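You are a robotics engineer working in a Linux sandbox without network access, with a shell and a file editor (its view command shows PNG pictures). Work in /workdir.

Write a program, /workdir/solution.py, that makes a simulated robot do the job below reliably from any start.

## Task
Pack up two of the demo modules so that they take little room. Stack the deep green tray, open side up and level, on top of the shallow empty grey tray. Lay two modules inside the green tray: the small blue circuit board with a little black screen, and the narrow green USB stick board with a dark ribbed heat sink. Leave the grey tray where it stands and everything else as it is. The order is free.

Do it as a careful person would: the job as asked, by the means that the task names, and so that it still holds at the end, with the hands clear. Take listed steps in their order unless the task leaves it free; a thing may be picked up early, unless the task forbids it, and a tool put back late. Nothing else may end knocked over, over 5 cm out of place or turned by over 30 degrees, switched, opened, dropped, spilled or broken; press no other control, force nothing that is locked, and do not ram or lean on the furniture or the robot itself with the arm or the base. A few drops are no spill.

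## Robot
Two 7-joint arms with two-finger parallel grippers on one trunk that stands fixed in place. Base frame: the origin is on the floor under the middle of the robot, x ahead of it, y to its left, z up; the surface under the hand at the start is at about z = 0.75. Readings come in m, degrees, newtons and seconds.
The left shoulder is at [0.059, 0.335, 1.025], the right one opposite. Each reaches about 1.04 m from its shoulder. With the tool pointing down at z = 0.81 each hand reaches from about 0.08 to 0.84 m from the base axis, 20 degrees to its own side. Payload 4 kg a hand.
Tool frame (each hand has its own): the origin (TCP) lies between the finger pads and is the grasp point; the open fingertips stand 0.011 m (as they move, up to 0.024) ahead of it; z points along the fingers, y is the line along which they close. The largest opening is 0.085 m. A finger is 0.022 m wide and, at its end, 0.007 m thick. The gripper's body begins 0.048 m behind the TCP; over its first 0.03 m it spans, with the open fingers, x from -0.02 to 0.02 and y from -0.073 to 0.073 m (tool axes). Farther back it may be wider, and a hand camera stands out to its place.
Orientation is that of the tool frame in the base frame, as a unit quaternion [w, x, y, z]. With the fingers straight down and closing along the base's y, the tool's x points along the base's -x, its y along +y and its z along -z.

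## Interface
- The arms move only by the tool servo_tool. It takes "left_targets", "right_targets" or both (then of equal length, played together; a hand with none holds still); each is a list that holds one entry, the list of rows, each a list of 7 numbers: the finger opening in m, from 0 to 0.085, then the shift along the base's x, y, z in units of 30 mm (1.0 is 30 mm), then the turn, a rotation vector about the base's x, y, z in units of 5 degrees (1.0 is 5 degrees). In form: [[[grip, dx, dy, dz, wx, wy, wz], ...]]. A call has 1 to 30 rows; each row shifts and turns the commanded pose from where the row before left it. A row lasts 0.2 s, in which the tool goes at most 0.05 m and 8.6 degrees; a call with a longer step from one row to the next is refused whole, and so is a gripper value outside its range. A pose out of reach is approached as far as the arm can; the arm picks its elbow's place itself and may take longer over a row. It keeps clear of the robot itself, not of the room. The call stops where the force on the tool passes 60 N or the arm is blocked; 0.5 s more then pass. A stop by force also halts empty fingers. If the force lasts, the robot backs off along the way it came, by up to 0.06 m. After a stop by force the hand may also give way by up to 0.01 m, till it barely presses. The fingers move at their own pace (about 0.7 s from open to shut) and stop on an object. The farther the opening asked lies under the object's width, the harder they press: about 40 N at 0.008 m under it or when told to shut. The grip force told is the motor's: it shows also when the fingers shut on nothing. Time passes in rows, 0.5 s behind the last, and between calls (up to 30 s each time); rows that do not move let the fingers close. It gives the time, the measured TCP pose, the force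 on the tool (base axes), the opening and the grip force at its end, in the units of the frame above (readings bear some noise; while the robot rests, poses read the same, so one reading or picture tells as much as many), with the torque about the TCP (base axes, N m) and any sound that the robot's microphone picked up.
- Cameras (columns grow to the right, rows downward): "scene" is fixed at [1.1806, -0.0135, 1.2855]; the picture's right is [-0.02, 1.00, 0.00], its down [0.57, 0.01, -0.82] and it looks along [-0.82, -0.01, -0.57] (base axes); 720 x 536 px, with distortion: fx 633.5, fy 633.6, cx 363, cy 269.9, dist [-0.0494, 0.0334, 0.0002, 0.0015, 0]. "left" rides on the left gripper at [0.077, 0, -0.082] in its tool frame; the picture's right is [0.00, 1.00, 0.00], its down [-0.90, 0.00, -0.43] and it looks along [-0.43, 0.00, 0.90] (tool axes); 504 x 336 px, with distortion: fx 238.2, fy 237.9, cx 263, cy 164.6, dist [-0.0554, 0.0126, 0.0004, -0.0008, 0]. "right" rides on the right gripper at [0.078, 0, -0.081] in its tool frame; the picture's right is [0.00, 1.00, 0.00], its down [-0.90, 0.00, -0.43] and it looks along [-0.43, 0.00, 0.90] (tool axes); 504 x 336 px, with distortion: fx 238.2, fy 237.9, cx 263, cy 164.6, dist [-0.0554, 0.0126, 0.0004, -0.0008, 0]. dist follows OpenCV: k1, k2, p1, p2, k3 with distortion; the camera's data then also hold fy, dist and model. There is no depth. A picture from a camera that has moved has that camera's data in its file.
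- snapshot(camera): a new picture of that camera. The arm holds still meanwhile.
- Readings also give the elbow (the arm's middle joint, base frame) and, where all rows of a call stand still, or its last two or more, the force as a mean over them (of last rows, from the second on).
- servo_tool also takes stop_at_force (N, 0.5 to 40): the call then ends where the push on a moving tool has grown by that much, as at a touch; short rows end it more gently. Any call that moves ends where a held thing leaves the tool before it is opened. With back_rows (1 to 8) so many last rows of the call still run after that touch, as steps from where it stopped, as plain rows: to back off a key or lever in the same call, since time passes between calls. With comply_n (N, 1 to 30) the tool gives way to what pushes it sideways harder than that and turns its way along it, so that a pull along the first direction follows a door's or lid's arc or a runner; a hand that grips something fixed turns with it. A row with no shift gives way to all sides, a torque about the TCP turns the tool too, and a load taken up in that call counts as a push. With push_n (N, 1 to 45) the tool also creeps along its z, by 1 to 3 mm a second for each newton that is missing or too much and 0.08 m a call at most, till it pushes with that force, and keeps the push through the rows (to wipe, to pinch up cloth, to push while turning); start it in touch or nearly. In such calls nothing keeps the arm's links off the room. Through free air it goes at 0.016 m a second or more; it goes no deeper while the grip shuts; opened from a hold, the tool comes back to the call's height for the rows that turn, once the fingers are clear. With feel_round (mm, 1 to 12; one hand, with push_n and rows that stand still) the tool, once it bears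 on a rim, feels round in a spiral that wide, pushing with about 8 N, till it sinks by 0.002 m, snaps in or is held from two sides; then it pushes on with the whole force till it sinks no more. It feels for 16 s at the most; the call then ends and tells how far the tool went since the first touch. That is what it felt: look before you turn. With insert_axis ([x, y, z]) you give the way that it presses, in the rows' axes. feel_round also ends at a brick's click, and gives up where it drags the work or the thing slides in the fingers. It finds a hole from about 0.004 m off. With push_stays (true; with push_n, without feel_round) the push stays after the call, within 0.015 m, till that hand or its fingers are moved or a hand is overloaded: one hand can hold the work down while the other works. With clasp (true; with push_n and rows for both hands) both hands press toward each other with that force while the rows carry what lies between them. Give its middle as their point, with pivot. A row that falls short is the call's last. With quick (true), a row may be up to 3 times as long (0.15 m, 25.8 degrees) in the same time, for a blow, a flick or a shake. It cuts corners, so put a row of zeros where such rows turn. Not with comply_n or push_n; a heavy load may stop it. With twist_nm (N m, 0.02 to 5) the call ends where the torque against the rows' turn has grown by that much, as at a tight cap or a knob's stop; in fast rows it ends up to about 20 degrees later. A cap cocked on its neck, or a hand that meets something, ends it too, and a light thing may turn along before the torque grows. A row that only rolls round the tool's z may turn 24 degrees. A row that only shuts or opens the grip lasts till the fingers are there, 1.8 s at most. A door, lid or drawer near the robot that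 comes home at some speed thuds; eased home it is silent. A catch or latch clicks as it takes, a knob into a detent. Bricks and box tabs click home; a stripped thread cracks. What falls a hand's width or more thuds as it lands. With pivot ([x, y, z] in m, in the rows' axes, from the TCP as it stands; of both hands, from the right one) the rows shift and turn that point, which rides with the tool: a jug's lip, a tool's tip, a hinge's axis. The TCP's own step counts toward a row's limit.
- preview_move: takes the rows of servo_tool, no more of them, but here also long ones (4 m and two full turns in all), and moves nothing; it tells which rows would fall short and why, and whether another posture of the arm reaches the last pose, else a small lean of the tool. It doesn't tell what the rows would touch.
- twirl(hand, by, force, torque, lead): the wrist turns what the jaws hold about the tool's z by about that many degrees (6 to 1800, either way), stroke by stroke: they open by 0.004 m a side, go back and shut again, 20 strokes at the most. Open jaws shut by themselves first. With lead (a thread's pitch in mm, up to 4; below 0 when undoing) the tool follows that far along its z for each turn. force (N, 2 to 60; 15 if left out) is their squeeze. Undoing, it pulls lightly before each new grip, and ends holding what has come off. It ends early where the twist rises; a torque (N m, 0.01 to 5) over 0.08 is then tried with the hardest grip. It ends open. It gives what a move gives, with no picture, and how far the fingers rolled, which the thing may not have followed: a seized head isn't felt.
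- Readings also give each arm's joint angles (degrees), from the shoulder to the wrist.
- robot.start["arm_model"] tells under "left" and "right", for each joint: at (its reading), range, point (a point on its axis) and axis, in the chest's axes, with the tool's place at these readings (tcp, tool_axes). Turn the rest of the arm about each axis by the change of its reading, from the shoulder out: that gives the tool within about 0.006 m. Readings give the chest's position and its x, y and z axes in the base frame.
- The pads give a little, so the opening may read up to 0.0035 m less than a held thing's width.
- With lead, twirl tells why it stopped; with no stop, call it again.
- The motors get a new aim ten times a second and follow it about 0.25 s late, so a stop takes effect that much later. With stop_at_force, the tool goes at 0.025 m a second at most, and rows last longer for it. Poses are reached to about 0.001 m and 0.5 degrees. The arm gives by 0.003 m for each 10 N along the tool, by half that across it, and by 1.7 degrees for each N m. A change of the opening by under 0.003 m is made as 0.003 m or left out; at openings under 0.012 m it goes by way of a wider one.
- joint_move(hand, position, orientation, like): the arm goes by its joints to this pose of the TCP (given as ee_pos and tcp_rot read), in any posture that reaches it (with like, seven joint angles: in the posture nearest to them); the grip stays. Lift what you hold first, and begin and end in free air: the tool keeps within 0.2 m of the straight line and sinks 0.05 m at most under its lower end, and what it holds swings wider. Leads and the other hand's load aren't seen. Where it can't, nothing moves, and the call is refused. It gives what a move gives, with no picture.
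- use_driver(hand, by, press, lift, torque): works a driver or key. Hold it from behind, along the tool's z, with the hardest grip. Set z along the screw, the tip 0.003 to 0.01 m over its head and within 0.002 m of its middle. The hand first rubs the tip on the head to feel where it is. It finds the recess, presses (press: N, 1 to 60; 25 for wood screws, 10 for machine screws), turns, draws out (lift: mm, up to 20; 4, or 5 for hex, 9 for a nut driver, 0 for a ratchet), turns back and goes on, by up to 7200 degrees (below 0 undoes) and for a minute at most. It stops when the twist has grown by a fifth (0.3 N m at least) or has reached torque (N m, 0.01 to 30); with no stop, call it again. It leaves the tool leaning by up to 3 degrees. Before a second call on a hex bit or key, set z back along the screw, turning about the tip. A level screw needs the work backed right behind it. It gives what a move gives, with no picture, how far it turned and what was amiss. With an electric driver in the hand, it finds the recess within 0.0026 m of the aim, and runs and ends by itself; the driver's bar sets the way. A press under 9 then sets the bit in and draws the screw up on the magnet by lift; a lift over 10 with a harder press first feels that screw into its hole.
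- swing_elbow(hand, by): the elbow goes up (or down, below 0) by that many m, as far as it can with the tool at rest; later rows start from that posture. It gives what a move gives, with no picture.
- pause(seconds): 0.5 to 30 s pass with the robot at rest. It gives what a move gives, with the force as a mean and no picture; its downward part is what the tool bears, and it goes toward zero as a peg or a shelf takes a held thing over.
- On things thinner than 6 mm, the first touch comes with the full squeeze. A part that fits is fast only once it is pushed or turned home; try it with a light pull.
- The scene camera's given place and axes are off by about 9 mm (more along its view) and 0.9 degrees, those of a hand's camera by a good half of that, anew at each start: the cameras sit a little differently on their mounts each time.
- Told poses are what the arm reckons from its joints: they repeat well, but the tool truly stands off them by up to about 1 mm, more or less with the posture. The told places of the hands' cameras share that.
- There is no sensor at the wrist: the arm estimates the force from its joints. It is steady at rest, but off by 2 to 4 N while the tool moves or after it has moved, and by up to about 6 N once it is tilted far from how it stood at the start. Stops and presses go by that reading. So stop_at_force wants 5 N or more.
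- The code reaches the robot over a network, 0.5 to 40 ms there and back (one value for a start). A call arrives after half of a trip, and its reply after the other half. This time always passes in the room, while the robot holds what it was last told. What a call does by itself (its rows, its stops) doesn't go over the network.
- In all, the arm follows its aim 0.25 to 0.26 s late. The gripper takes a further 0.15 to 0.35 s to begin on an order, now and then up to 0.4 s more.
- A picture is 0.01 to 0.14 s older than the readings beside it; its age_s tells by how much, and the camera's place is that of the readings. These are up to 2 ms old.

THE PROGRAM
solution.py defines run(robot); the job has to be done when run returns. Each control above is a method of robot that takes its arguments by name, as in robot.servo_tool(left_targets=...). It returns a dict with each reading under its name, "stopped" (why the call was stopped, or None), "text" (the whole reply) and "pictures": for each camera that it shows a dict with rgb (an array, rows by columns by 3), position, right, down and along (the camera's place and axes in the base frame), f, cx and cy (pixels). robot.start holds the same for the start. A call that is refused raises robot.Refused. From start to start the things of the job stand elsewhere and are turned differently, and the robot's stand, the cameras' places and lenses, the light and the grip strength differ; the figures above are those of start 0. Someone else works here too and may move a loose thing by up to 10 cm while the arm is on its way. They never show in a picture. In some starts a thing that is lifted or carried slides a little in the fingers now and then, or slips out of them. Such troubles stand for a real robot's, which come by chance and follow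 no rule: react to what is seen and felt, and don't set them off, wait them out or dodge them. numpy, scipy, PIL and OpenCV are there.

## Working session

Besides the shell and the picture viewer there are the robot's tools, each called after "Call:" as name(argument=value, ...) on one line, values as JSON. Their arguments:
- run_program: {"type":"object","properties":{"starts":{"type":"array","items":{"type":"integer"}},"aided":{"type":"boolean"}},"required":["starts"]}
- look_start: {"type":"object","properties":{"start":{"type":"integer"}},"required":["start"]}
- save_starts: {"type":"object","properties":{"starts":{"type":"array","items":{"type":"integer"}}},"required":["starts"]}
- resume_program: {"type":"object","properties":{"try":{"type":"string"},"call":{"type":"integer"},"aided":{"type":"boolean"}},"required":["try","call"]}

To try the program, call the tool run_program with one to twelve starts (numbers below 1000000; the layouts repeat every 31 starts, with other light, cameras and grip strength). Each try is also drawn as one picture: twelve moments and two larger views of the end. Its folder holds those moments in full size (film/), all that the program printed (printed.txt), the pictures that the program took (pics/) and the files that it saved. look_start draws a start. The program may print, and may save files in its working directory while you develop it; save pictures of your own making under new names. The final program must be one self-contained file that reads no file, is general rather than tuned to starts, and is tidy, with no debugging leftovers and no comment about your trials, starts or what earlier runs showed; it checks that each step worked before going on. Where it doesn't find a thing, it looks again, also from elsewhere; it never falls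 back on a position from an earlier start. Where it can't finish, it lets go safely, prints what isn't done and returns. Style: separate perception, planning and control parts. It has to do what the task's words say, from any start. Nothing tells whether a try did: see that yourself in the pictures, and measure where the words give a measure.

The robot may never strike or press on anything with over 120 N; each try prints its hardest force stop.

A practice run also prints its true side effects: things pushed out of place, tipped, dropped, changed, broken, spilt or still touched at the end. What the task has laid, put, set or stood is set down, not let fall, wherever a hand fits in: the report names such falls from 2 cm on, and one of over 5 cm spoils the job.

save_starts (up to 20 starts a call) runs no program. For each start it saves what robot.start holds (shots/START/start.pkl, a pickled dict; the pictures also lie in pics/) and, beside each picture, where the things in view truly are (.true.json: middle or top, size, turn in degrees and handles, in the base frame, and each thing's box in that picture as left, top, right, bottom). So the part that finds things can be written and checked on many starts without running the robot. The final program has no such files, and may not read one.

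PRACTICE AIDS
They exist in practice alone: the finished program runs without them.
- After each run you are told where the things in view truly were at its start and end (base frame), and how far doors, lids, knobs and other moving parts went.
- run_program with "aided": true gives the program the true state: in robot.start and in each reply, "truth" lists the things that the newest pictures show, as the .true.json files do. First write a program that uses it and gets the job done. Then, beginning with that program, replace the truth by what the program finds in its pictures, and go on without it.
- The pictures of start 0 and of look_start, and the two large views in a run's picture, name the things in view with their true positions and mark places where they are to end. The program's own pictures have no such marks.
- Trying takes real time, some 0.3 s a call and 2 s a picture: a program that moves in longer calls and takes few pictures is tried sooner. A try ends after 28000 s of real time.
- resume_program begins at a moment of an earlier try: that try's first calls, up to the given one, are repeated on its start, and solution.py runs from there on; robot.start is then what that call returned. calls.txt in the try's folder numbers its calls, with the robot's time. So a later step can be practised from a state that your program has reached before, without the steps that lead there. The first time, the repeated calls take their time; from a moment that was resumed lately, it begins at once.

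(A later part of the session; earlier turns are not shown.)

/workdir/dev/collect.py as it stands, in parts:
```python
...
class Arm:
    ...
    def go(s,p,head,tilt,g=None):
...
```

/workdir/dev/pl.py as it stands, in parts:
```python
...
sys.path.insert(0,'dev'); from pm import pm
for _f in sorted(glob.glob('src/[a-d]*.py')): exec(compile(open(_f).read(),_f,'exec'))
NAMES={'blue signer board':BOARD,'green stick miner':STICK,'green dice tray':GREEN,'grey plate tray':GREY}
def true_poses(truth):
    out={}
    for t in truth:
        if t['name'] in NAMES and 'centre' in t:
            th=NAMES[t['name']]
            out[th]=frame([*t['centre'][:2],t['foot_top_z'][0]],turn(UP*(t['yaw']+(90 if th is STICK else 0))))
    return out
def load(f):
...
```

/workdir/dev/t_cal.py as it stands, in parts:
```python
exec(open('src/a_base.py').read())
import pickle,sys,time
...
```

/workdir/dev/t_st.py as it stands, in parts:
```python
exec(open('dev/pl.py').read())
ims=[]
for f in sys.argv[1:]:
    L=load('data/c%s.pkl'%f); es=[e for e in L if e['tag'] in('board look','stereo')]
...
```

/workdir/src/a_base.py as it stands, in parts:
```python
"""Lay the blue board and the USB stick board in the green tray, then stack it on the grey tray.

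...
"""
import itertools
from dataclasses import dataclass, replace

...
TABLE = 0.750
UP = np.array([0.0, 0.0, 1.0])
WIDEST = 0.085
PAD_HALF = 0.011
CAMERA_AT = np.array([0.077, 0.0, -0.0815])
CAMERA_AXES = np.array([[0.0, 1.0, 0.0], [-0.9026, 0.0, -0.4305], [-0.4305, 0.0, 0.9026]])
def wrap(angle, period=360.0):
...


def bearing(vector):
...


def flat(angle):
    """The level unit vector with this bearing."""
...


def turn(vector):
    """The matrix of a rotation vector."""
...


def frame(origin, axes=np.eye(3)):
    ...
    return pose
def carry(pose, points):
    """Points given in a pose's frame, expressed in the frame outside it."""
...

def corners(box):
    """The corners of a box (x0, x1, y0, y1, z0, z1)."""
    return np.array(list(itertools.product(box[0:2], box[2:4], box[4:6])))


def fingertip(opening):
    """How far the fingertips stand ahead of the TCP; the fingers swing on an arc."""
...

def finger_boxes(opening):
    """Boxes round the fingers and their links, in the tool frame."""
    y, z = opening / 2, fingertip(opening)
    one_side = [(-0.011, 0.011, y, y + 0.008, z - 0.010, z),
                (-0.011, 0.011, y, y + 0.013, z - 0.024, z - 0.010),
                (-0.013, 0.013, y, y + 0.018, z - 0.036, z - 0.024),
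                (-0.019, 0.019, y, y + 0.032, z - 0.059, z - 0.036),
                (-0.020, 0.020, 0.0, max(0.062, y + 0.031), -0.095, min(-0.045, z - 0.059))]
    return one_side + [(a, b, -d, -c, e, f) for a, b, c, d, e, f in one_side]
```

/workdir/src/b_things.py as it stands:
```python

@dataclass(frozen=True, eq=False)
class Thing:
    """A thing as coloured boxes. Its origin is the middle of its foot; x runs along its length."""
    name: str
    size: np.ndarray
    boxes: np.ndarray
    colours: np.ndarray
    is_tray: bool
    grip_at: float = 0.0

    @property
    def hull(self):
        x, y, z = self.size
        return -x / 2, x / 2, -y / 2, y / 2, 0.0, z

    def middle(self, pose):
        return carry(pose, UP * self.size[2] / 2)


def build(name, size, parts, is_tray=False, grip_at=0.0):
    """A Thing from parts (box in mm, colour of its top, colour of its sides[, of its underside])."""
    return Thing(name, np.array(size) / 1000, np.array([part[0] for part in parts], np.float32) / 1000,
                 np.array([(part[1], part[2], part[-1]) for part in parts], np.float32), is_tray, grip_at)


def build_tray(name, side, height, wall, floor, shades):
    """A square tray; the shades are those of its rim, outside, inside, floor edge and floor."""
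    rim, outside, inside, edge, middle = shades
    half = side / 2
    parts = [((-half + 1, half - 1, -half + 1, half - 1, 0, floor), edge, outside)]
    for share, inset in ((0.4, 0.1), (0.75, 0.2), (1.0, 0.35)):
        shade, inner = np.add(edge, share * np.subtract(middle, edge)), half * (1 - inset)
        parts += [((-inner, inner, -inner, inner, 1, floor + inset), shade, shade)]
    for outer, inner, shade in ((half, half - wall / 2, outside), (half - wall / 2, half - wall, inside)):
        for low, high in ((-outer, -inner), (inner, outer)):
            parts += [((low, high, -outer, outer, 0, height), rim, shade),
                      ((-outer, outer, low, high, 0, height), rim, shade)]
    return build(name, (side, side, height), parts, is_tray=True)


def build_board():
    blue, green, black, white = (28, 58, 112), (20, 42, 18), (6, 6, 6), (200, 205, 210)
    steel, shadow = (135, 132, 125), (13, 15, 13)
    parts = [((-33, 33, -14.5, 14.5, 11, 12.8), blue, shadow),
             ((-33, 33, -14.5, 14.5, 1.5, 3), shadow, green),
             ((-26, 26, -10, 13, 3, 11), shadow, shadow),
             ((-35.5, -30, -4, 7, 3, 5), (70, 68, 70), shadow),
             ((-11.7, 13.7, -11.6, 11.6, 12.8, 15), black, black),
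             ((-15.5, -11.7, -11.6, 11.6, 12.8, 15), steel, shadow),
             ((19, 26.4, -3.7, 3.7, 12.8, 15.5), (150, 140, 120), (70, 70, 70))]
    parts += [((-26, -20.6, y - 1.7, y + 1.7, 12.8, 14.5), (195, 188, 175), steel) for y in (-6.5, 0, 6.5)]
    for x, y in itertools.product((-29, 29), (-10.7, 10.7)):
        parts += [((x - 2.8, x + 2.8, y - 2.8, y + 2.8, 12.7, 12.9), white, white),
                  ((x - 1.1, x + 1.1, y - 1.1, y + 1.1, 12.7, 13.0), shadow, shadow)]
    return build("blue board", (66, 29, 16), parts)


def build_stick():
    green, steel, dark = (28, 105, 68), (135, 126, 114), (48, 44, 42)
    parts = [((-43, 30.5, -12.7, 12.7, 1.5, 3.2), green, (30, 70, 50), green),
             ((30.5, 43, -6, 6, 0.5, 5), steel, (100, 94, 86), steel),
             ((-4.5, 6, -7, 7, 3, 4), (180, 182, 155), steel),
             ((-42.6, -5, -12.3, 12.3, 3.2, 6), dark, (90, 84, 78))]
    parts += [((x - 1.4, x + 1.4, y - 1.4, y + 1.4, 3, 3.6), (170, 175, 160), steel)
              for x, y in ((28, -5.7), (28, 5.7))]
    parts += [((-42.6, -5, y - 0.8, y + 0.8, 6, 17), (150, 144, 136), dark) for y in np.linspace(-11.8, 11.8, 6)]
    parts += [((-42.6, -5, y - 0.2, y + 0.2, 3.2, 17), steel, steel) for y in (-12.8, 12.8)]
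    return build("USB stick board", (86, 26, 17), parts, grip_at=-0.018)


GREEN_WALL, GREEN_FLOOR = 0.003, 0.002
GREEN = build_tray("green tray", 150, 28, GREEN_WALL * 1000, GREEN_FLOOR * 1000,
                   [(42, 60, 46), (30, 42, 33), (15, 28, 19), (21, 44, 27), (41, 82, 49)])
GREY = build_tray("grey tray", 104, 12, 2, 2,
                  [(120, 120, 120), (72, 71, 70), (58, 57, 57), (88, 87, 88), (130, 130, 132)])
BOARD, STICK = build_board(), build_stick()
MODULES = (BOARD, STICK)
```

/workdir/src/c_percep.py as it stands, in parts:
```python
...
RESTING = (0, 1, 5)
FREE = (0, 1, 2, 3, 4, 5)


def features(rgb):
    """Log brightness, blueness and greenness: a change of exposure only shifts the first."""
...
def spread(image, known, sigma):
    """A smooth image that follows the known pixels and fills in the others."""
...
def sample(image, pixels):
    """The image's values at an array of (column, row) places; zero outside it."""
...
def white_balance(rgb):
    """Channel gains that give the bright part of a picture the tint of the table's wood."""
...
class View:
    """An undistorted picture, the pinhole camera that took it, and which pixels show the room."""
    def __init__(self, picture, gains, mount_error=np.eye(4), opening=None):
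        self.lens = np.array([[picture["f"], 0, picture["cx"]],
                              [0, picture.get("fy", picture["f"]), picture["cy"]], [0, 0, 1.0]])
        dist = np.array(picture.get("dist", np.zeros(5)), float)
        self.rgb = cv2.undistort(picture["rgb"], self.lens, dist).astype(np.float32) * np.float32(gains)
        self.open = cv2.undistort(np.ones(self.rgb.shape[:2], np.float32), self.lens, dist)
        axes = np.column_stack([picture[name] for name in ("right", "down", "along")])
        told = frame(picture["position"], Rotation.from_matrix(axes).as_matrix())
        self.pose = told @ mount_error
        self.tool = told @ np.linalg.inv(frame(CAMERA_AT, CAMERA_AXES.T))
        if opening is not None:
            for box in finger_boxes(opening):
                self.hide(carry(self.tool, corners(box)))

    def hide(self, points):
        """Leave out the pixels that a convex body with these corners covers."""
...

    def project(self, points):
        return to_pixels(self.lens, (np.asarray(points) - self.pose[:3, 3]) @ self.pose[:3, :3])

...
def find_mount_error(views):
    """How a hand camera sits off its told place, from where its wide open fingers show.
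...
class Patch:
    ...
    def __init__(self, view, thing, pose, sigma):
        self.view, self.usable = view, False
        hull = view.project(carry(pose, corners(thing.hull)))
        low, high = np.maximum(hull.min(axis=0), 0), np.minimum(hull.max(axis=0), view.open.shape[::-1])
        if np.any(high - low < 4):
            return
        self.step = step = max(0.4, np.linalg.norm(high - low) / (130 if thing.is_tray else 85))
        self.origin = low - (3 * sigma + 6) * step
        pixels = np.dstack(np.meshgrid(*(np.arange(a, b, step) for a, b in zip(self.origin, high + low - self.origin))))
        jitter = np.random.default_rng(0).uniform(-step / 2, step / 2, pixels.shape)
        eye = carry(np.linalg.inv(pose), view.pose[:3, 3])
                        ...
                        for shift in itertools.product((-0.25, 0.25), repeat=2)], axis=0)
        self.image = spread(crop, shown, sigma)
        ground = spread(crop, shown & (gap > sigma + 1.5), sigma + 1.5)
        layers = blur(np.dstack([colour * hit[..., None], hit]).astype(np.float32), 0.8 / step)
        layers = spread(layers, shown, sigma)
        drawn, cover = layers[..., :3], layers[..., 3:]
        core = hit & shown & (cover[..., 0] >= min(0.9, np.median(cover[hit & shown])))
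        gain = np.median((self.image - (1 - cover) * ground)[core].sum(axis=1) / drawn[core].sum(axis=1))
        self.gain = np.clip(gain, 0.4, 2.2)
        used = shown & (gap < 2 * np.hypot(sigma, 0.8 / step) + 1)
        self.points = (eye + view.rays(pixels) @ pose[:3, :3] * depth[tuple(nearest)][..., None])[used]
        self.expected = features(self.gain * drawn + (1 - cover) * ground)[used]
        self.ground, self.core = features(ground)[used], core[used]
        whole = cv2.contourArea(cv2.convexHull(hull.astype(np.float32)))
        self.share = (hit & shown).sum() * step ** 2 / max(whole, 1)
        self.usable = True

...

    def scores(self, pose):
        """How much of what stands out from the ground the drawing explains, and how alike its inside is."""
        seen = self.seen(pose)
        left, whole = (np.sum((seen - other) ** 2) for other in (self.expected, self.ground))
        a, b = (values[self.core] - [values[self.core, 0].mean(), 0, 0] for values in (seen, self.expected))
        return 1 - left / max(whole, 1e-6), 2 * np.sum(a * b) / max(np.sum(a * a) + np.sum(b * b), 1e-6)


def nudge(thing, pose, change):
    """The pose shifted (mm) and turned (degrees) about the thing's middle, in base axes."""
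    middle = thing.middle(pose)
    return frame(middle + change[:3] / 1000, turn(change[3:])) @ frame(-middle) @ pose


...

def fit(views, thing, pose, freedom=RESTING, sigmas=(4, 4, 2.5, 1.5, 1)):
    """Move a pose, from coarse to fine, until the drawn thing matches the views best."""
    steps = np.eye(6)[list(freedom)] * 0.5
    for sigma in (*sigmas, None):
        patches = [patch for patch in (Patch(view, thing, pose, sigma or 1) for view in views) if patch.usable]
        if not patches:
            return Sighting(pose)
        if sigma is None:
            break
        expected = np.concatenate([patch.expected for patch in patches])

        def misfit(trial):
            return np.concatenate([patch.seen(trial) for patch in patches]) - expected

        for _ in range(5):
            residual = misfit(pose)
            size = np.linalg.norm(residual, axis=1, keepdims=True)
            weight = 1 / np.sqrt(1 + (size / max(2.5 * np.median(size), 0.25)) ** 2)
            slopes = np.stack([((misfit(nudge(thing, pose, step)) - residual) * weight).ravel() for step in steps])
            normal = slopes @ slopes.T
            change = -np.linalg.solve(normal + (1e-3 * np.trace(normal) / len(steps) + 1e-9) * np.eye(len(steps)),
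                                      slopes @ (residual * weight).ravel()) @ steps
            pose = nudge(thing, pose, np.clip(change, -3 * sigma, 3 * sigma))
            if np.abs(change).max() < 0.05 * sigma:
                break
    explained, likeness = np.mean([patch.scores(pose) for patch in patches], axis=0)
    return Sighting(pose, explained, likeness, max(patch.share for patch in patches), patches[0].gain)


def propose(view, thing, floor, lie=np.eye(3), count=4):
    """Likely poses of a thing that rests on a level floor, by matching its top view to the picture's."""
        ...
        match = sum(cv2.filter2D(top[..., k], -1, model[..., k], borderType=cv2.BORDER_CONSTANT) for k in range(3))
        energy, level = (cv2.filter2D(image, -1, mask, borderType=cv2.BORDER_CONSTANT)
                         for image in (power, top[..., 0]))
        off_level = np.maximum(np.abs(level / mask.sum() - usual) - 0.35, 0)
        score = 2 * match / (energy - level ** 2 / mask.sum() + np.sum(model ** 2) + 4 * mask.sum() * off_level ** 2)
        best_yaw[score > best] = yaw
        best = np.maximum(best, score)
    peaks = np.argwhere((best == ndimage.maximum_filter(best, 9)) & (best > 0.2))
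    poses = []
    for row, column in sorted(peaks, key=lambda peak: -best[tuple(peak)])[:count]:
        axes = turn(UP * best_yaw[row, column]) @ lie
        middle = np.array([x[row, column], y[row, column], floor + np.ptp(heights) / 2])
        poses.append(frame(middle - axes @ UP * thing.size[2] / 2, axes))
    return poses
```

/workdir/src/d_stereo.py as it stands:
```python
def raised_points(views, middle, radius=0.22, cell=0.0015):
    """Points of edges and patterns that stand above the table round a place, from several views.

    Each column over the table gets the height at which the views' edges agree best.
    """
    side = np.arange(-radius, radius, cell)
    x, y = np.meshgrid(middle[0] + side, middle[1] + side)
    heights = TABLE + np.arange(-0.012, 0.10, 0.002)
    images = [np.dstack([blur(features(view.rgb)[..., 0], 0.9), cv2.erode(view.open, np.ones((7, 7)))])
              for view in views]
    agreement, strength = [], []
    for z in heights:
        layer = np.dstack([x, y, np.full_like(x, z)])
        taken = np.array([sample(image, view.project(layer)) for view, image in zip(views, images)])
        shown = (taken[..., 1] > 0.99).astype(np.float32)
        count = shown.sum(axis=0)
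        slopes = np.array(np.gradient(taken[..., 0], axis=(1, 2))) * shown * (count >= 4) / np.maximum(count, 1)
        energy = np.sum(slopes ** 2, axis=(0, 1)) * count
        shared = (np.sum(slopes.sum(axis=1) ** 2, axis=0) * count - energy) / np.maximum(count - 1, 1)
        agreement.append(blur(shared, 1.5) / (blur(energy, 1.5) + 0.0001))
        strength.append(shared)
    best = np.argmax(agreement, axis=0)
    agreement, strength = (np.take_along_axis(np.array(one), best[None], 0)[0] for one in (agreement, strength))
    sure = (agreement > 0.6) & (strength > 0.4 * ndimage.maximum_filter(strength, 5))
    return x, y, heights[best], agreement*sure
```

View /workdir/dev/m2.png

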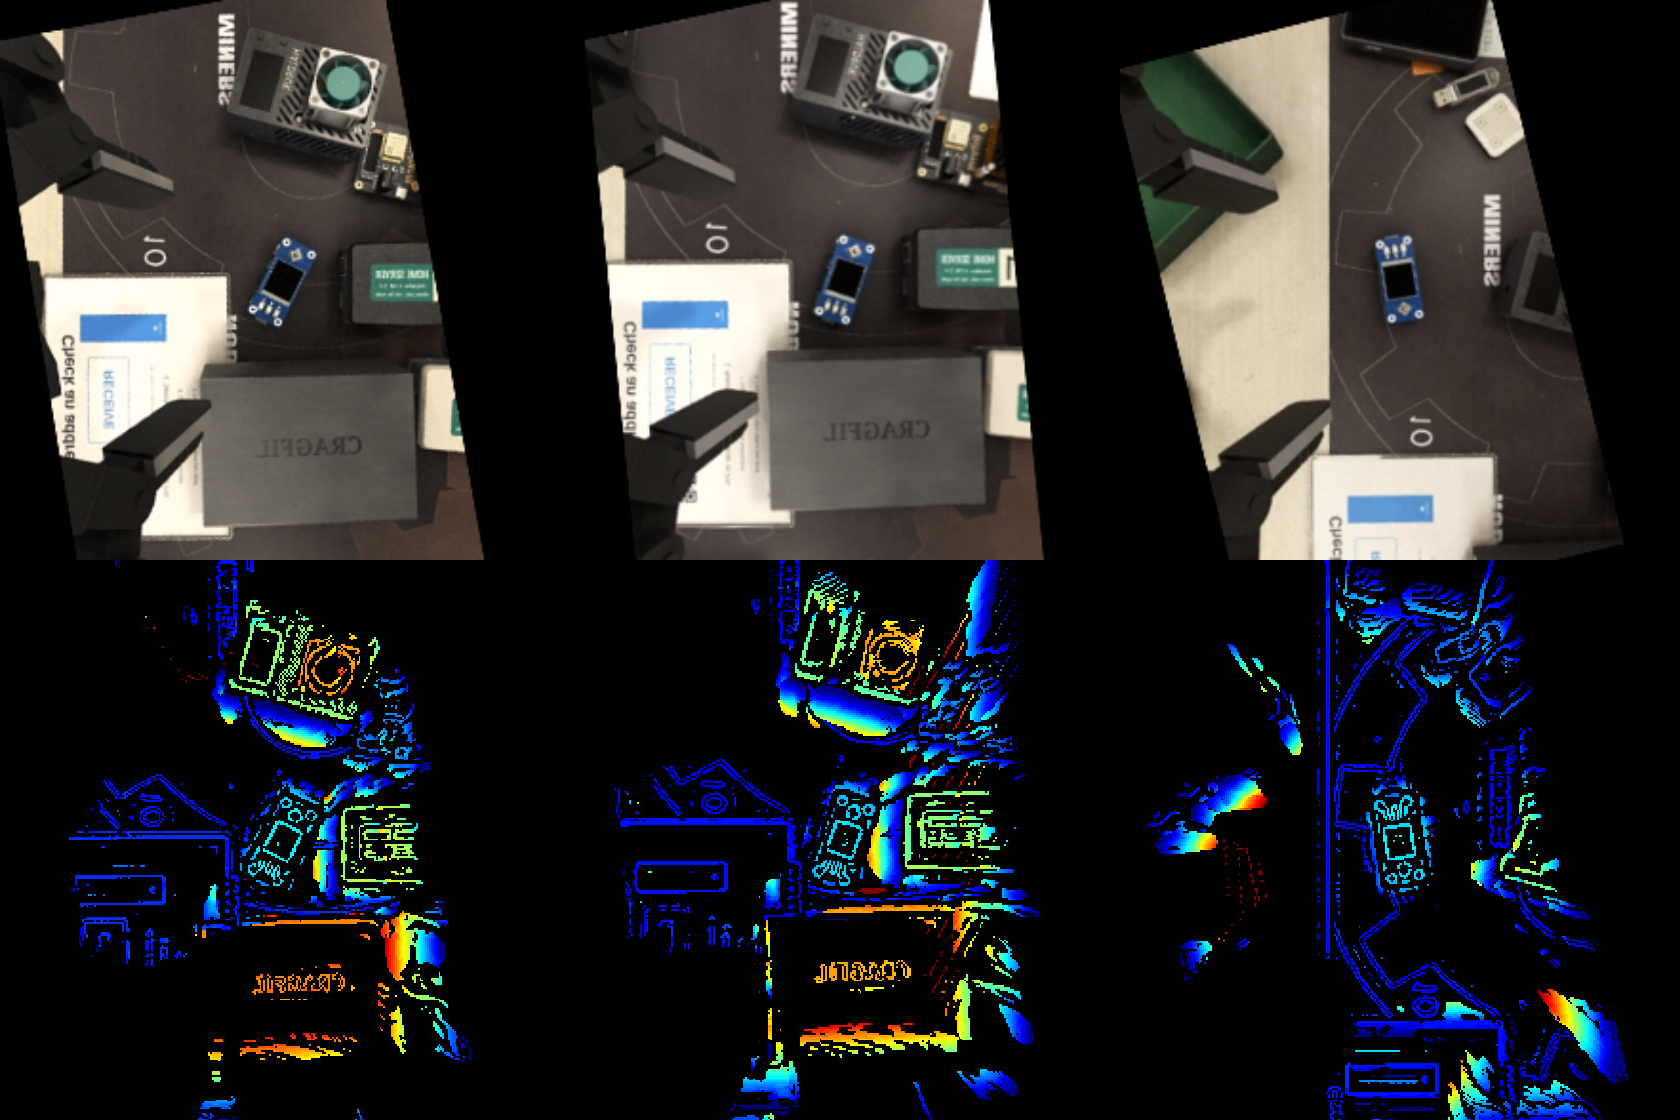

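```bash
cd /workdir && python3 - <<'E'
s=open('src/d_stereo.py').read()
old=s[s.index("    images = ["):s.index("    agreement, strength = [], []")]
new='''    images = []
    for view in views:
        level, shown = features(view.rgb)[..., :1], view.open > 0.99
        images.append(np.dstack([spread(level, shown, 0.9) - spread(level, shown, 2.5),
                                 cv2.erode(view.open, np.ones((7, 7)))]))
'''
s=s.replace(old,new).replace("0.0001))","0.00005))").replace("strength, 5))","strength, 7))")
open('src/d_stereo.py','w').write(s)
E
python3 dev/t_st.py 47 59 52
```

```text
0.9805631637573242
47 [-0.002  0.     0.002  0.01   0.042  0.044  0.044]
0.9165942668914795
59 [-0.004 -0.002 -0.002  0.004  0.038  0.04   0.042]
0.9999489784240723
52 [-0.004 -0.002 -0.002  0.     0.01   0.026  0.028]
```

View /workdir/dev/m2.png

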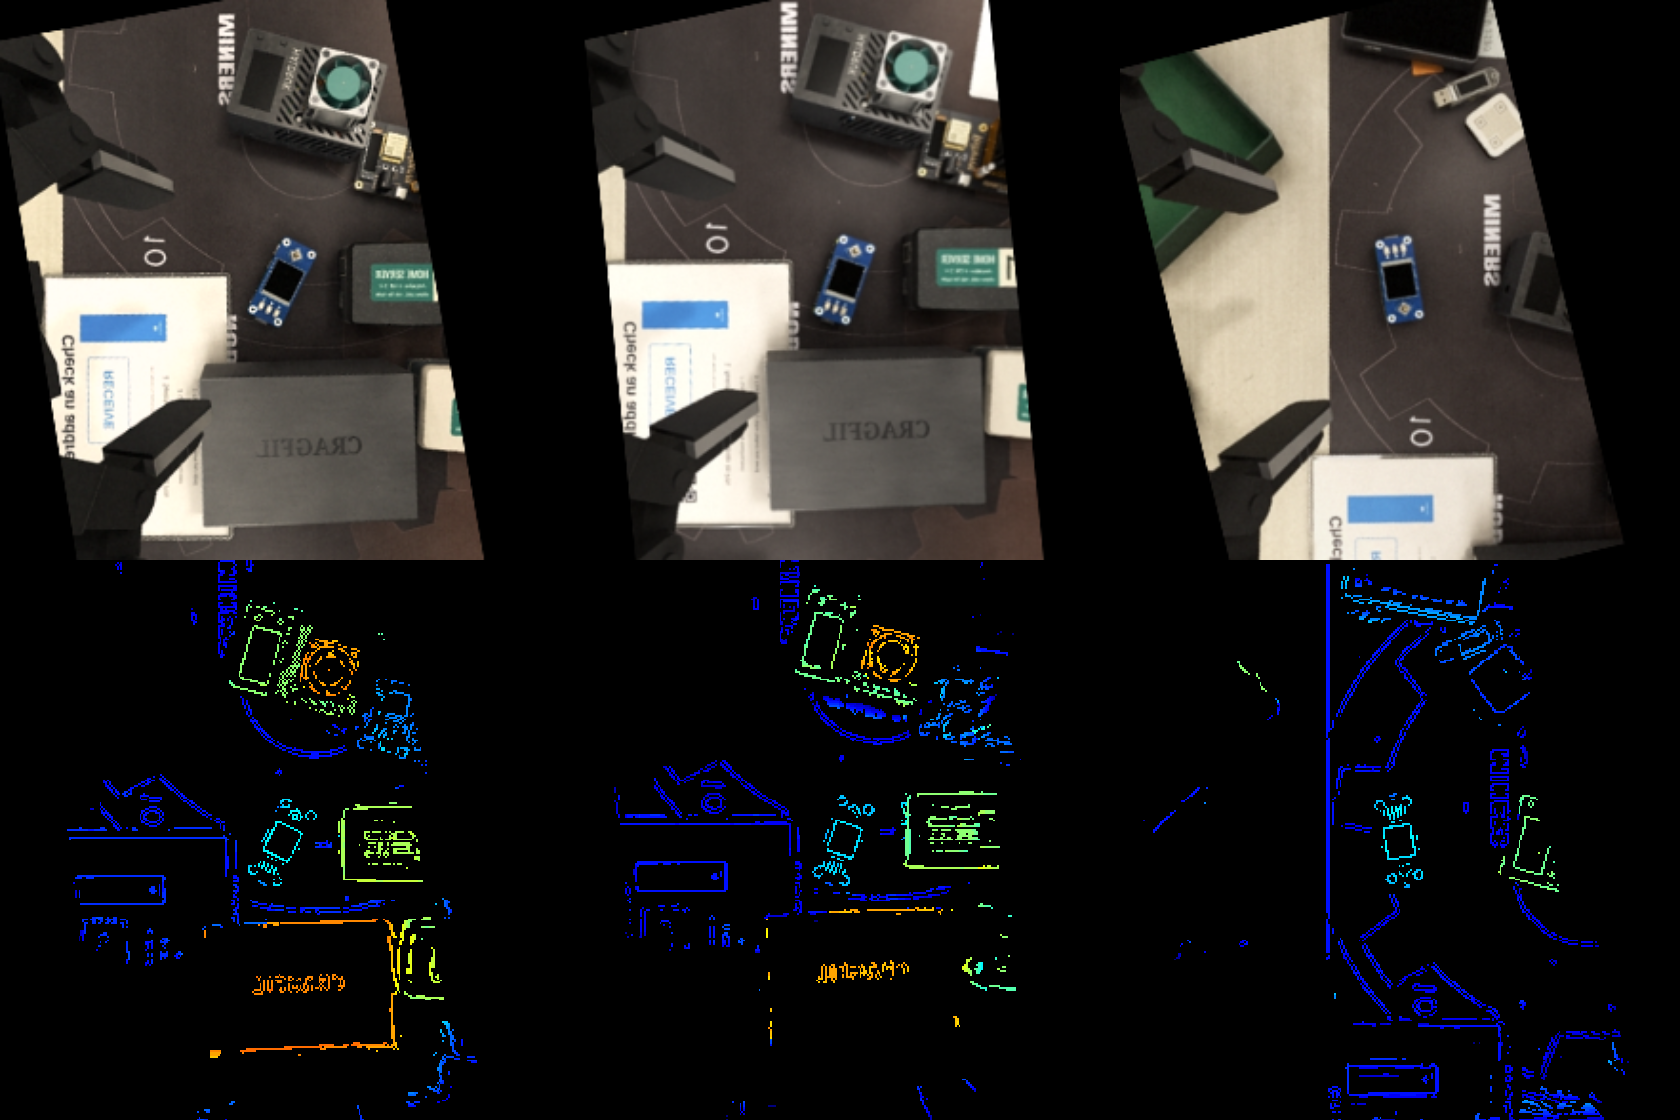

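```bash
cd /workdir && df -h . | tail -1 && python3 - <<'E'
import pickle
s=pickle.load(open('shots/0/start.pkl','rb'))
for h in ('left','right'):
    m=s['arm_model'][h]; print(h,{k:m[k] for k in ('at','range')}, m['point'][1], m['axis'][6])
print([k for k in s.keys()])
L=pickle.load(open('runs/004_start16/log.pkl','rb'))
print(L[-3]['read']['text'][:1200])
E
ls runs/*|head -30; cat runs/004_start16/calls.txt | head -30
```

```text
/dev/vda        252G  1.8G   80G   3% /
left {'at': [-15.74, 35.79, -63.08, 75.31, 31.57, 87.11, 135.91], 'range': [[-175.0, 175.0], [-126.0, 126.0], [-175.0, 175.0], [2.0, 145.0], [-175.0, 175.0], [-117.0, 117.0], [-175.0, 175.0]]} [0.0585, 0.3352, 0.0] [0.0011, 0.0011, -1.0]
right {'at': [-29.68, 34.48, -72.65, 82.75, 32.82, 86.31, 138.01], 'range': [[-175.0, 175.0], [-126.0, 126.0], [-175.0, 175.0], [2.0, 145.0], [-175.0, 175.0], [-117.0, 117.0], [-175.0, 175.0]]} [0.0573, -0.3347, 0.0] [-0.0012, -0.0001, 1.0]
['stopped', 'text', 't', 'left_ee_pos', 'left_tcp_rot', 'left_ft_force', 'left_torque', 'left_opening', 'left_finger_force', 'left_joint angles', 'left_elbow', 'right_ee_pos', 'right_tcp_rot', 'right_ft_force', 'right_torque', 'right_opening', 'right_finger_force', 'right_joint angles', 'right_elbow', 'chest position', 'chest axes', 'pictures', 'arm_model']
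runs/003_start16:
calls.txt
film
film.png
log.pkl
pics
printed.txt
solution.py

runs/004_start16:
calls.txt
film
film.png
log.pkl
pics
printed.txt
solution.py

runs/005_start3:
calls.txt
film
film.png
log.pkl
pics
printed.txt
solution.py

runs/006_start3:
calls.txt
film
1 3.0 s servo_tool
2 5.9 s servo_tool
3 5.9 s preview_move
4 7.2 s servo_tool
5 7.2 s snapshot
6 9.1 s servo_tool
7 9.2 s snapshot
8 10.4 s servo_tool
9 10.4 s snapshot
10 11.7 s servo_tool
11 11.8 s snapshot
12 13.8 s servo_tool
13 13.8 s snapshot
14 13.9 s snapshot
15 15.2 s servo_tool
16 17.3 s servo_tool
17 17.3 s snapshot
18 18.6 s servo_tool
19 18.7 s snapshot
20 21.2 s servo_tool
21 21.2 s snapshot
22 23.1 s servo_tool
23 23.1 s snapshot
24 26.1 s servo_tool
25 27.6 s pause
26 27.6 s snapshot
27 28.9 s servo_tool
28 30.4 s pause
29 30.4 s snapshot
30 31.7 s servo_toolTraceback (most recent call last):
  File "<stdin>", line 7, in <module>
KeyError: 'read'
```

```bash
cd /workdir && python3 - <<'E'
s=open('src/a_base.py').read()
s=s.replace("import itertools\n","import copy\nimport itertools\n")
old=s[s.index("def finger_boxes"):]
new='''def finger_boxes(opening):
    """Boxes round the fingers and their links, in the tool frame."""
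    y, z = opening / 2, fingertip(opening)
    one_side = [(-0.011, 0.011, y, y + 0.008, z - 0.010, z),
                (-0.011, 0.011, y, y + 0.013, z - 0.024, z - 0.010),
                (-0.013, 0.013, y, y + 0.018, z - 0.036, z - 0.024),
                (-0.019, 0.019, y, y + 0.018, z - 0.059, z - 0.036),
                (-0.014, 0.014, y, y + 0.025, z - 0.046, z - 0.036),
                (-0.014, 0.014, y, y + 0.032, z - 0.059, z - 0.046),
                (-0.020, 0.020, 0.0, max(0.062, y + 0.031), -0.095, min(-0.045, z - 0.059))]
    return one_side + [(a, b, -d, -c, e, f) for a, b, c, d, e, f in one_side]


def hand_boxes(opening):
    """Boxes round the whole hand: fingers, palm, wrist and camera."""
    return finger_boxes(opening) + [(-0.038, 0.038, -0.043, 0.043, -0.142, -0.075),
                                    (-0.046, 0.046, -0.046, 0.046, -0.330, -0.142),
                                    (0.030, 0.100, -0.045, 0.045, -0.130, -0.060)]
'''
s=s.replace(old,new)
s=s.replace("def corners(box):",'''def inverse(pose):
    return np.linalg.inv(pose)


def corners(box):''')
open('src/a_base.py','w').write(s)

s=open('src/b_things.py').read()
s=s.replace('''    """A thing as coloured boxes. Its origin is the middle of its foot; x runs along its length."""''',
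'''    """A thing as coloured boxes. Its origin is the middle of its foot; x runs along its length.

    holds lists the places along x where the fingers may take it, the best one first.
    """''')
s=s.replace("    grip_at: float = 0.0\n","    holds: tuple\n")
s=s.replace('''        return carry(pose, UP * self.size[2] / 2)
''','''        return carry(pose, UP * self.size[2] / 2)

    def outline(self, pose):
        return carry(pose, corners(self.hull))

    def bottom(self, pose):
        return self.outline(pose)[:, 2].min()

    def standing(self, place, floor, axes):
        """The pose with these axes that has its middle over a place and its lowest corner on a floor."""
        pose = frame(np.zeros(3), axes)
        return frame([*(place[:2] - self.middle(pose)[:2]), floor - self.bottom(pose)], axes)

    def shift(self, pose, other):
        """How far its corners lie apart, at most, between two poses."""
        return np.linalg.norm(self.outline(pose) - self.outline(other), axis=1).max()
''')
s=s.replace("def build(name, size, parts, is_tray=False, grip_at=0.0):","def build(name, size, parts, holds, is_tray=False):")
s=s.replace("is_tray, grip_at)","is_tray, holds)")
s=s.replace("parts, is_tray=True)","parts, (0.0, -0.02, 0.02), is_tray=True)")
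s=s.replace('(66, 29, 16), parts)','(66, 29, 16), parts, (0.0, -0.009, 0.009, -0.018, 0.018))')
s=s.replace("parts, grip_at=-0.018)","parts, (-0.019, -0.012, -0.028))")
s=s.replace("MODULES = (BOARD, STICK)\n","MODULES = (BOARD, STICK)\nTHINGS = (GREY, GREEN, *MODULES)\n")
open('src/b_things.py','w').write(s)

s=open('src/c_percep.py').read()
s=s.replace("np.linalg.inv(","inverse(")
s=s.replace('''    def project(self, points):''','''    def without(self, bodies):
        view = copy.copy(self)
        view.open = self.open.copy()
        for points in bodies:
            view.hide(points)
        return view

    def project(self, points):''')
s=s.replace("view.project(carry(pose, corners(thing.hull)))","view.project(thing.outline(pose))")
old=s[s.index("@dataclass\nclass Sighting"):s.index("def fit(")]
s=s.replace(old,'''@dataclass
class Sighting:
    """A pose, how well it matches (1 at best), and how much of the thing was in view."""
    pose: np.ndarray
    quality: float = 0.0
    share: float = 0.0

    @property
    def sure(self):
        return self.quality > 0.74 and self.share > 0.35


''')
s=s.replace('''    explained, likeness = np.mean([patch.scores(pose) for patch in patches], axis=0)
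    return Sighting(pose, explained, likeness, max(patch.share for patch in patches), patches[0].gain)
''','''    shares = [patch.share for patch in patches]
    return Sighting(pose, np.average([patch.quality(pose) for patch in patches], weights=shares), max(shares))
''')
old=s[s.index("    def scores(self, pose):"):s.index("def nudge(")]
s=s.replace(old,'''    def quality(self, pose):
        """The mean of how much of what stands out the drawing explains, and how alike its inside is."""
        seen = self.seen(pose)
        left, whole = (np.sum((seen - other) ** 2) for other in (self.expected, self.ground))
        a, b = (values[self.core] - [values[self.core, 0].mean(), 0, 0] for values in (seen, self.expected))
        explained = 1 - left / max(whole, 1e-6)
        return (explained + 2 * np.sum(a * b) / max(np.sum(a * a) + np.sum(b * b), 1e-6)) / 2


''')
s=s.replace("        self.gain = np.clip(gain, 0.4, 2.2)\n","").replace("features(self.gain * drawn","features(np.clip(gain, 0.4, 2.2) * drawn")
old=s[s.index("    poses = []\n    for row, column"):]
s=s.replace(old,'''    return [thing.standing(np.array([x[peak], y[peak]]), floor, turn(UP * best_yaw[peak]) @ lie)
            for peak in sorted(map(tuple, peaks), key=lambda peak: -best[peak])[:count]]


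def detect(view, thing, floor=TABLE, lies=LIES[:1]):
    """What looks like the thing in one view, the best match first."""
    sightings = [fit([view], thing, pose) for lie in lies for pose in propose(view, thing, floor, lie)]
    return sorted((one for one in sightings if one.quality > 0.45 and one.share > 0.25), key=lambda one: -one.quality)


def lean(pose):
    """The turn that would set a thing down flat on its nearest face."""
    sides = np.concatenate([pose[:3, 1:3].T, -pose[:3, 1:3].T])
    return Rotation.align_vectors([UP], [sides[np.argmax(sides[:, 2])]])[0].as_rotvec(degrees=True)


def measure(views, thing, pose, floors):
    """The full pose of a thing; it counts as lying flat on a floor unless it clearly doesn't."""
    free = fit(views, thing, pose, FREE)
    axes = turn(lean(free.pose)) @ free.pose[:3, :3]
    middle = thing.middle(free.pose)
    flat_pose = min((thing.standing(middle, floor, axes) for floor in floors),
                    key=lambda one: abs(thing.middle(one)[2] - middle[2]))
    resting = fit(views, thing, flat_pose, sigmas=FINE)
    near = thing.shift(free.pose, resting.pose) < 0.007
    return resting if near or resting.quality > free.quality - 0.01 else free
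''')
s=s.replace("FREE = (0, 1, 2, 3, 4, 5)\n","FREE = (0, 1, 2, 3, 4, 5)\nFINE = (2.5, 1.5, 1)\nLIES = tuple(turn([roll, 0, 0]) for roll in (0, 180, 90, -90))\n")
open('src/c_percep.py','w').write(s)

s=open('src/d_stereo.py').read()
old=s[s.index("    sure = ("):]
s=s.replace(old,'''    sure = (agreement > 0.55) & (strength > 0.3 * ndimage.maximum_filter(strength, 5))
    points = np.dstack([x, y, heights[best]])[sure]
    low = points[points[:, 2] < TABLE + 0.006, 2]
    points[:, 2] += TABLE + 0.001 - np.median(low) if len(low) > 100 else 0.0
    return points[points[:, 2] > TABLE + 0.006]


def brightest_ground(view, around):
    """The middle of the widest bright stretch of table that a view shows near a point."""
    side = np.arange(-0.3, 0.3, 0.01)
    grid = np.dstack([*np.meshgrid(around[0] + side, around[1] + side), np.full((len(side),) * 2, TABLE)])
    light = sample(view.rgb.mean(axis=2) * view.open, view.project(grid))
    return grid.reshape(-1, 3)[np.argmax(ndimage.gaussian_filter(light, 6, mode="constant"))]


class Camera:
    """One camera, with what has been learnt about its colours and its mount."""

    def __init__(self, first_picture):
        self.gains = white_balance(first_picture["rgb"])
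        self.mount_error = np.eye(4)
        self.calibrated = False

    def view(self, picture, opening=None):
        return View(picture, self.gains, self.mount_error, opening)

    def calibrate(self, views):
        error = find_mount_error(views)
        if error is not None:
            self.mount_error, self.calibrated = error, True
''')
open('src/d_stereo.py','w').write(s)
E
cat > src/e_plan.py <<'E'


# ======================================================================================
# Planning: where the hand goes to look, to grip, to carry and to set down
# ======================================================================================

WRIST = 0.3095
SHORTEST, LONGEST = 0.290, 0.720
SWIVEL = 100
HOVER = 0.065
ROOM = 0.009
LANE = 0.031


@dataclass(frozen=True, eq=False)
class Stance:
    """A pose of the hand in which the fingers close along a level line.

    The heading is the side that the camera is on; the fingers tilt that way from straight down.
    """
    position: np.ndarray
    heading: float
    tilt: float

    @property
    def axes(self):
        (cos_h, cos_t), (sin_h, sin_t) = (wave(np.radians([self.heading, self.tilt])) for wave in (np.cos, np.sin))
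        return np.array([[cos_t * cos_h, sin_h, sin_t * cos_h],
                         [cos_t * sin_h, -cos_h, sin_t * sin_h],
                         [sin_t, 0.0, -cos_t]])

    @property
    def pose(self):
        return frame(self.position, self.axes)

    def moved(self, shift):
        return replace(self, position=self.position + shift)

    def at_height(self, z):
        return self.moved(UP * (z - self.position[2]))

    def following(self, before, after):
        """The stance that goes along with a thing which has slid from one pose to another."""
        change = after @ inverse(before)
        return Stance(carry(change, self.position), self.heading + bearing(change[:3, 0]), self.tilt)


def stance_of(position, axes):
    return Stance(np.asarray(position, float), bearing(axes[:, 1]) + 90,
                  np.degrees(np.arctan2(axes[2, 0], -axes[2, 2])))


@dataclass(frozen=True, eq=False)
class Reach:
    """Which stances one arm can take, judged by how far its wrist is from its shoulder."""
    side: str
    shoulder: np.ndarray

    def outward(self, point):
        return bearing(point - self.shoulder)

    def swivel(self, stance):
        return wrap(stance.heading - self.outward(stance.position))

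    def to_wrist(self, stance):
        return stance.position - WRIST * stance.axes[:, 2] - self.shoulder

    def allows(self, stance, margin=0.0):
        """Whether the arm reaches a stance and also the place from which it comes down to it."""
        wrist = self.to_wrist(stance)
        return abs(self.swivel(stance)) <= SWIVEL and all(
            SHORTEST < np.linalg.norm(wrist + UP * lift) < LONGEST - margin for lift in (0, HOVER))

    def awkwardness(self, stance):
        """A cost for being turned, tilted or across the robot's middle."""
        across = max(0.0, -stance.position[1] * np.sign(self.shoulder[1]))
        return (self.swivel(stance) / 90) ** 2 + abs(stance.tilt) / 30 + across / 0.15

    def drawn_in(self, stance):
        wrist = self.to_wrist(stance)
        excess = np.hypot(*wrist[:2]) - np.sqrt((LONGEST + 0.005) ** 2 - wrist[2] ** 2)
        return stance.moved(-max(excess, 0) * flat(bearing(wrist)))

    def between(self, start, goal, step, swivel=None):
        """Stances along the line to a goal, turning the way round that keeps the wrist untwisted."""
        first = self.outward(start.position) + (self.swivel(start) if swivel is None else swivel)
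        change = np.array([self.outward(goal.position) + self.swivel(goal) - first, goal.tilt - start.tilt])
        way = goal.position - start.position
        count = int(max(np.linalg.norm(way) / step, np.linalg.norm(change) / min(7.5, 300 * step))) + 1
        return [self.drawn_in(Stance(start.position + share * way, *([first, start.tilt] + share * change)))
                for share in np.arange(1, count + 1) / count]

    def rest(self):
        return Stance(self.shoulder + [0.36, 0.08 * np.sign(self.shoulder[1]), 0.02], 0.0, 10.0)

    def watching(self, point, height=0.24, sight=CAMERA_AXES[2], swivel=0.0):
        """A stance that has the camera this high over a point, and the point on a line of sight."""
        for tilt in range(20, 63, 3):
            stance = Stance(point, self.outward(point) + swivel, tilt)
            ray = stance.axes @ sight
            stance = stance.moved(ray / ray[2] * height - stance.axes @ CAMERA_AT)
            if np.linalg.norm(self.to_wrist(stance)) < LONGEST - 0.02:
                break
        return stance


def survey_ring(stance):
    """Stances round a first one that give views for telling heights."""
    ahead, left = flat(stance.heading), flat(stance.heading + 90)
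    return [stance.moved(a * ahead + b * left)
            for a, b in ((0.015, 0.03), (-0.035, 0.045), (-0.07, 0.0), (-0.035, -0.045), (0.015, -0.03))]


def pillars(tops, cell=0.004):
    """Points that fill the room from each of these points down to the table."""
    heights = np.arange(0, tops[:, 2].max(initial=TABLE) - TABLE, cell)
    points = (tops[:, None] - heights[:, None] * UP).reshape(-1, 3)
    points = points[points[:, 2] > TABLE]
    return points[np.unique(np.round(points / cell), axis=0, return_index=True)[1]]


def body_points(thing, pose):
    """Points that fill a module, or the walls of a tray."""
    grid = np.array(list(itertools.product(*(np.linspace(low, high, int((high - low) / 0.004) + 2)
                                             for low, high in np.reshape(thing.hull, (3, 2))))))
    if thing.is_tray:
        grid = grid[np.abs(grid[:, :2]).max(axis=1) > thing.size[0] / 2 - 0.0045]
    return carry(pose, grid)


def depth_outside(points, pose, boxes):
    """For each point, how far it is from the nearest of some boxes; below zero inside one."""
    local, boxes = carry(inverse(pose), points)[:, None], np.asarray(boxes)
    beyond = np.maximum(boxes[:, 0::2] - local, local - boxes[:, 1::2])
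    return (np.linalg.norm(np.maximum(beyond, 0), axis=2) + np.minimum(beyond.max(axis=2), 0)).min(axis=1)


def gap(points, pose, boxes):
    """The least distance between points and boxes, counted up to 0.02."""
    bounds = np.asarray(boxes).reshape(-1, 3, 2)
    local = carry(inverse(pose), points)
    near = np.all((local > bounds.min(axis=(0, 2)) - 0.02) & (local < bounds.max(axis=(0, 2)) + 0.02), axis=1)
    return depth_outside(points[near], pose, boxes).min(initial=0.02)


def crowding(distance, wanted=ROOM):
    """A cost for having less room than wanted."""
    return (max(0.0, wanted - distance) / 0.003) ** 2 if distance > 0.0005 else np.inf


def cheapest(options, surcharge):
    """The least sum of an option's cost and its surcharge, and that option (None if none will do)."""
    least, best = np.inf, None
    for cost, option in sorted(options, key=lambda pair: pair[0]):
        if cost >= least:
            break
        total = cost + surcharge(option)
        if total < least:
            least, best = total, option
    return least, best


@dataclass(frozen=True, eq=False)
class Grip:
    """A way to take a thing. skew is how far a module must turn to lie square between the pads."""
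    reach: Reach
    stance: Stance
    width: float
    opening: float
    skew: float = 0.0

    def squared(self, thing, pose):
        """The thing's pose once the fingers have closed on it."""
        return frame(self.stance.position, turn(UP * self.skew)) @ frame(-self.stance.position) @ pose

    def resembles(self, other):
        a, b = self.stance, other.stance
        return (self.reach is other.reach and np.linalg.norm(a.position - b.position) < 0.012
                and abs(wrap(a.heading - b.heading)) < 12 and abs(a.tilt - b.tilt) < 12)


def bite(tilt, width):
    """How far ahead of the TCP the pads' lowest centimetre lies, and how far below it they end."""
    pad = np.array(list(itertools.product(np.linspace(-PAD_HALF, PAD_HALF, 12), [0.0],
                                          fingertip(width) - np.linspace(0, 0.03, 16))))
    pad = pad @ Stance(np.zeros(3), 0.0, tilt).axes.T
    return pad[pad[:, 2] < pad[:, 2].min() + 0.010, 0].mean(), -pad[:, 2].min()


def pinches(reaches, point, lowest, heading, width):
    """The reachable stances that close on a point with the fingertips at a height, by arm and tilt."""
    for tilt in range(0, 51, 5):
        ahead, below = bite(tilt, width)
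        stance = Stance(point - ahead * flat(heading), heading, tilt).at_height(lowest + below)
        yield from ((reach, stance) for reach in reaches if reach.allows(stance))


def module_grips(reaches, module, pose):
    """Grips across a module's width, askew if need be, or from end to end; each with a cost."""
    half_height = np.ptp(corners(module.hull) @ (turn(lean(pose)) @ pose[:3, :3])[2]) / 2
    for quarter in range(4):
        square = bearing(pose[:3, 0]) + 90 * quarter
        width = np.ptp(module.outline(pose) @ flat(square + 90))
        if width > WIDEST - 0.014:
            continue
        if quarter % 2:
            ways = itertools.product([0.0], range(-10, 11, 5), [0.007], [0.014, 0.02])
        else:
            ways = itertools.product(module.holds, range(-30, 31, 5), [0.003, 0.006], [0.011, 0.018])
        for hold, skew, rise, play in ways:
            point = carry(pose, [hold, 0, module.size[2] / 2])
            slant = np.radians(abs(skew))
            opening = min(WIDEST, width / np.cos(slant) + 2 * PAD_HALF * np.tan(slant) + play)
            cost = ((skew / 14) ** 2 + abs(hold - module.holds[0]) / 0.012 + rise / 0.004
                    + 2.0 * (quarter % 2) + 1.0 * (play < 0.015))
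            for reach, stance in pinches(reaches, point, point[2] - half_height + rise, square + skew, width):
                yield cost + reach.awkwardness(stance), Grip(reach, stance, width, opening, skew)


def tray_grips(reaches, tray, pose):
    """Pinches of a tray's wall; each with a cost."""
    for quarter, hold in itertools.product(range(4), tray.holds):
        wall = pose @ frame(np.zeros(3), turn(UP * 90 * quarter))
        point = carry(wall, [hold, (tray.size[1] - GREEN_WALL) / 2, tray.size[2] / 2])
        for heading in bearing(wall[:3, 0]) + np.array([0, 180]):
            for reach, stance in pinches(reaches, point, point[2] - 0.007, heading, GREEN_WALL):
                cost = abs(hold) / 0.01 + stance.tilt / 30 + reach.awkwardness(stance)
                yield cost, Grip(reach, stance, GREEN_WALL, 0.025)


def spots_in_tray(pose):
    """Places for a module in the green tray as (cost, middle, bearing); two lanes are cheapest."""
    for yaw, along, across in itertools.product(range(0, 360, 45), (0.0, -0.012, 0.012),
                                                LANE * np.array([-1.3, -1, -0.7, 0, 0.7, 1, 1.3])):
        cost = abs(along) / 0.015 + abs(abs(across) - LANE) / 0.012 + 3.0 * (yaw % 90 != 0)
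        middle = carry(pose, along * flat(yaw) + across * flat(yaw + 90) + UP * GREEN_FLOOR)
        yield cost, middle, bearing(pose[:3, 0]) + yaw


def spots_on_tray(pose):
    """Places for the green tray on the grey one as (cost, middle, bearing); square on is cheapest."""
    for yaw in range(0, 360, 15):
        yield 3.0 * (yaw % 90 != 0), carry(pose, UP * GREY.size[2]), bearing(pose[:3, 0]) + yaw


def release_opening(width):
    return min(WIDEST, max(width + 0.013, 0.022))


def plan_landing(reach, start, thing, held, width, spots, obstacles):
    """The cost and the stance for setting a held thing down level; held is its pose in the tool frame."""
    now = start.pose @ held
    upright = turn(-lean(now)) @ UP @ start.axes
    tilt = np.degrees(np.arctan2(upright[0], -upright[2]))
    yaw = bearing((Stance(np.zeros(3), 0.0, tilt).pose @ held)[:3, 0])
    options = []
    for cost, middle, goal_yaw in spots:
        stance = Stance(np.zeros(3), goal_yaw - yaw, tilt)
        pose = stance.pose @ held
        stance = stance.moved(thing.standing(middle, middle[2], pose[:3, :3])[:3, 3] - pose[:3, 3])
        if reach.allows(stance):
            effort = abs(wrap(stance.heading - start.heading)) / 90
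            effort += np.linalg.norm(stance.position - start.position) / 0.15
            options.append((cost + effort + reach.awkwardness(stance), stance))
    hand = hand_boxes(release_opening(width))
    return cheapest(options, lambda stance: crowding(gap(obstacles, stance.pose, hand))
                    + crowding(gap(obstacles, stance.pose @ held, [thing.hull])))


def plan_grip(reaches, thing, pose, spots, obstacles, failed):
    """The best grip that also lets the thing be set down on one of the spots, or None."""
    own = body_points(thing, pose)
    landings = {}

    def surcharge(grip):
        tool, tip = grip.stance.pose, fingertip(grip.width)
        sweep = (-PAD_HALF, PAD_HALF, -grip.opening / 2, grip.opening / 2, tip - 0.024, tip)
        cost = 6.0 * sum(grip.resembles(other) for other in failed)
        cost += crowding(gap(obstacles, tool, hand_boxes(grip.opening) + [sweep]))
        if cost < np.inf:
            cost += crowding(gap(own, tool, hand_boxes(grip.opening)), 0.005)
        if cost == np.inf:
            return cost
        squared = grip.squared(thing, pose)
        if grip.skew:
            cost += min(crowding(gap(obstacles, squared, [thing.hull]), 0.004), 6.0)
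        held = inverse(tool) @ squared
        key = grip.reach, *np.round(held[:3].ravel() / 0.03)
        if key not in landings:
            landings[key] = plan_landing(grip.reach, grip.stance, thing, held, grip.width, spots, obstacles)[0]
        return cost + landings[key] / 2

    grips = tray_grips if thing.is_tray else module_grips
    return cheapest(grips(reaches, thing, pose), surcharge)[1]


def plan_route(reach, start, goal, thing, held, width, obstacles):
    """Stances that carry a held thing from over start to over goal, as low as is clear of everything."""
    hand = hand_boxes(width)
    room = 2 * ROOM if thing.is_tray else ROOM

    def lifted(stance, level):
        return stance.moved(UP * (level - thing.bottom(stance.pose @ held)))

    def clear(stance):
        return (gap(obstacles, stance.pose @ held, [thing.hull]) > room
                and gap(obstacles, stance.pose, hand) > ROOM / 2)

    detours = [None] + [start.moved(length * flat(angle)) for length in (0.06, 0.14) for angle in range(0, 360, 45)]
    detours[1:] = sorted((via for via in detours[1:] if reach.allows(via)),
                         key=lambda via: np.linalg.norm(via.position - goal.position))
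    lowest = thing.bottom(goal.pose @ held) + room
    for level, via in itertools.product(lowest + np.arange(0.002, 0.08, 0.003), detours):
        stops = [lifted(stance, level) for stance in (start, via, goal) if stance is not None]
        if all(clear(stance) for a, b in zip(stops, stops[1:]) for stance in reach.between(a, b, 0.01)):
            return stops
    return None
E
cat > src/f_control.py <<'E'


# ======================================================================================
# Control: moving one arm and its fingers
# ======================================================================================

FAST, CAREFUL, GENTLE = 0.035, 0.018, 0.004
TOUCH = 7.0


class Setback(Exception):
    """A step didn't work out; the job looks again and goes on from what it finds."""


class Arm:
    """One arm with its hand camera. It keeps track of the pose that it was last told to hold."""

    def __init__(self, robot, side):
        self.robot, self.side, self.reading = robot, side, robot.start
        model = robot.start["arm_model"][side]
        self.reach = Reach(side, np.add(model["point"][1], robot.start["chest position"]))
        self.roll_sense = np.sign(np.dot(model["axis"][6], UP))
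        self.camera = Camera(robot.start["pictures"][side])
        self.aim, self.opening_asked, self.resting = self.measured(), WIDEST, False

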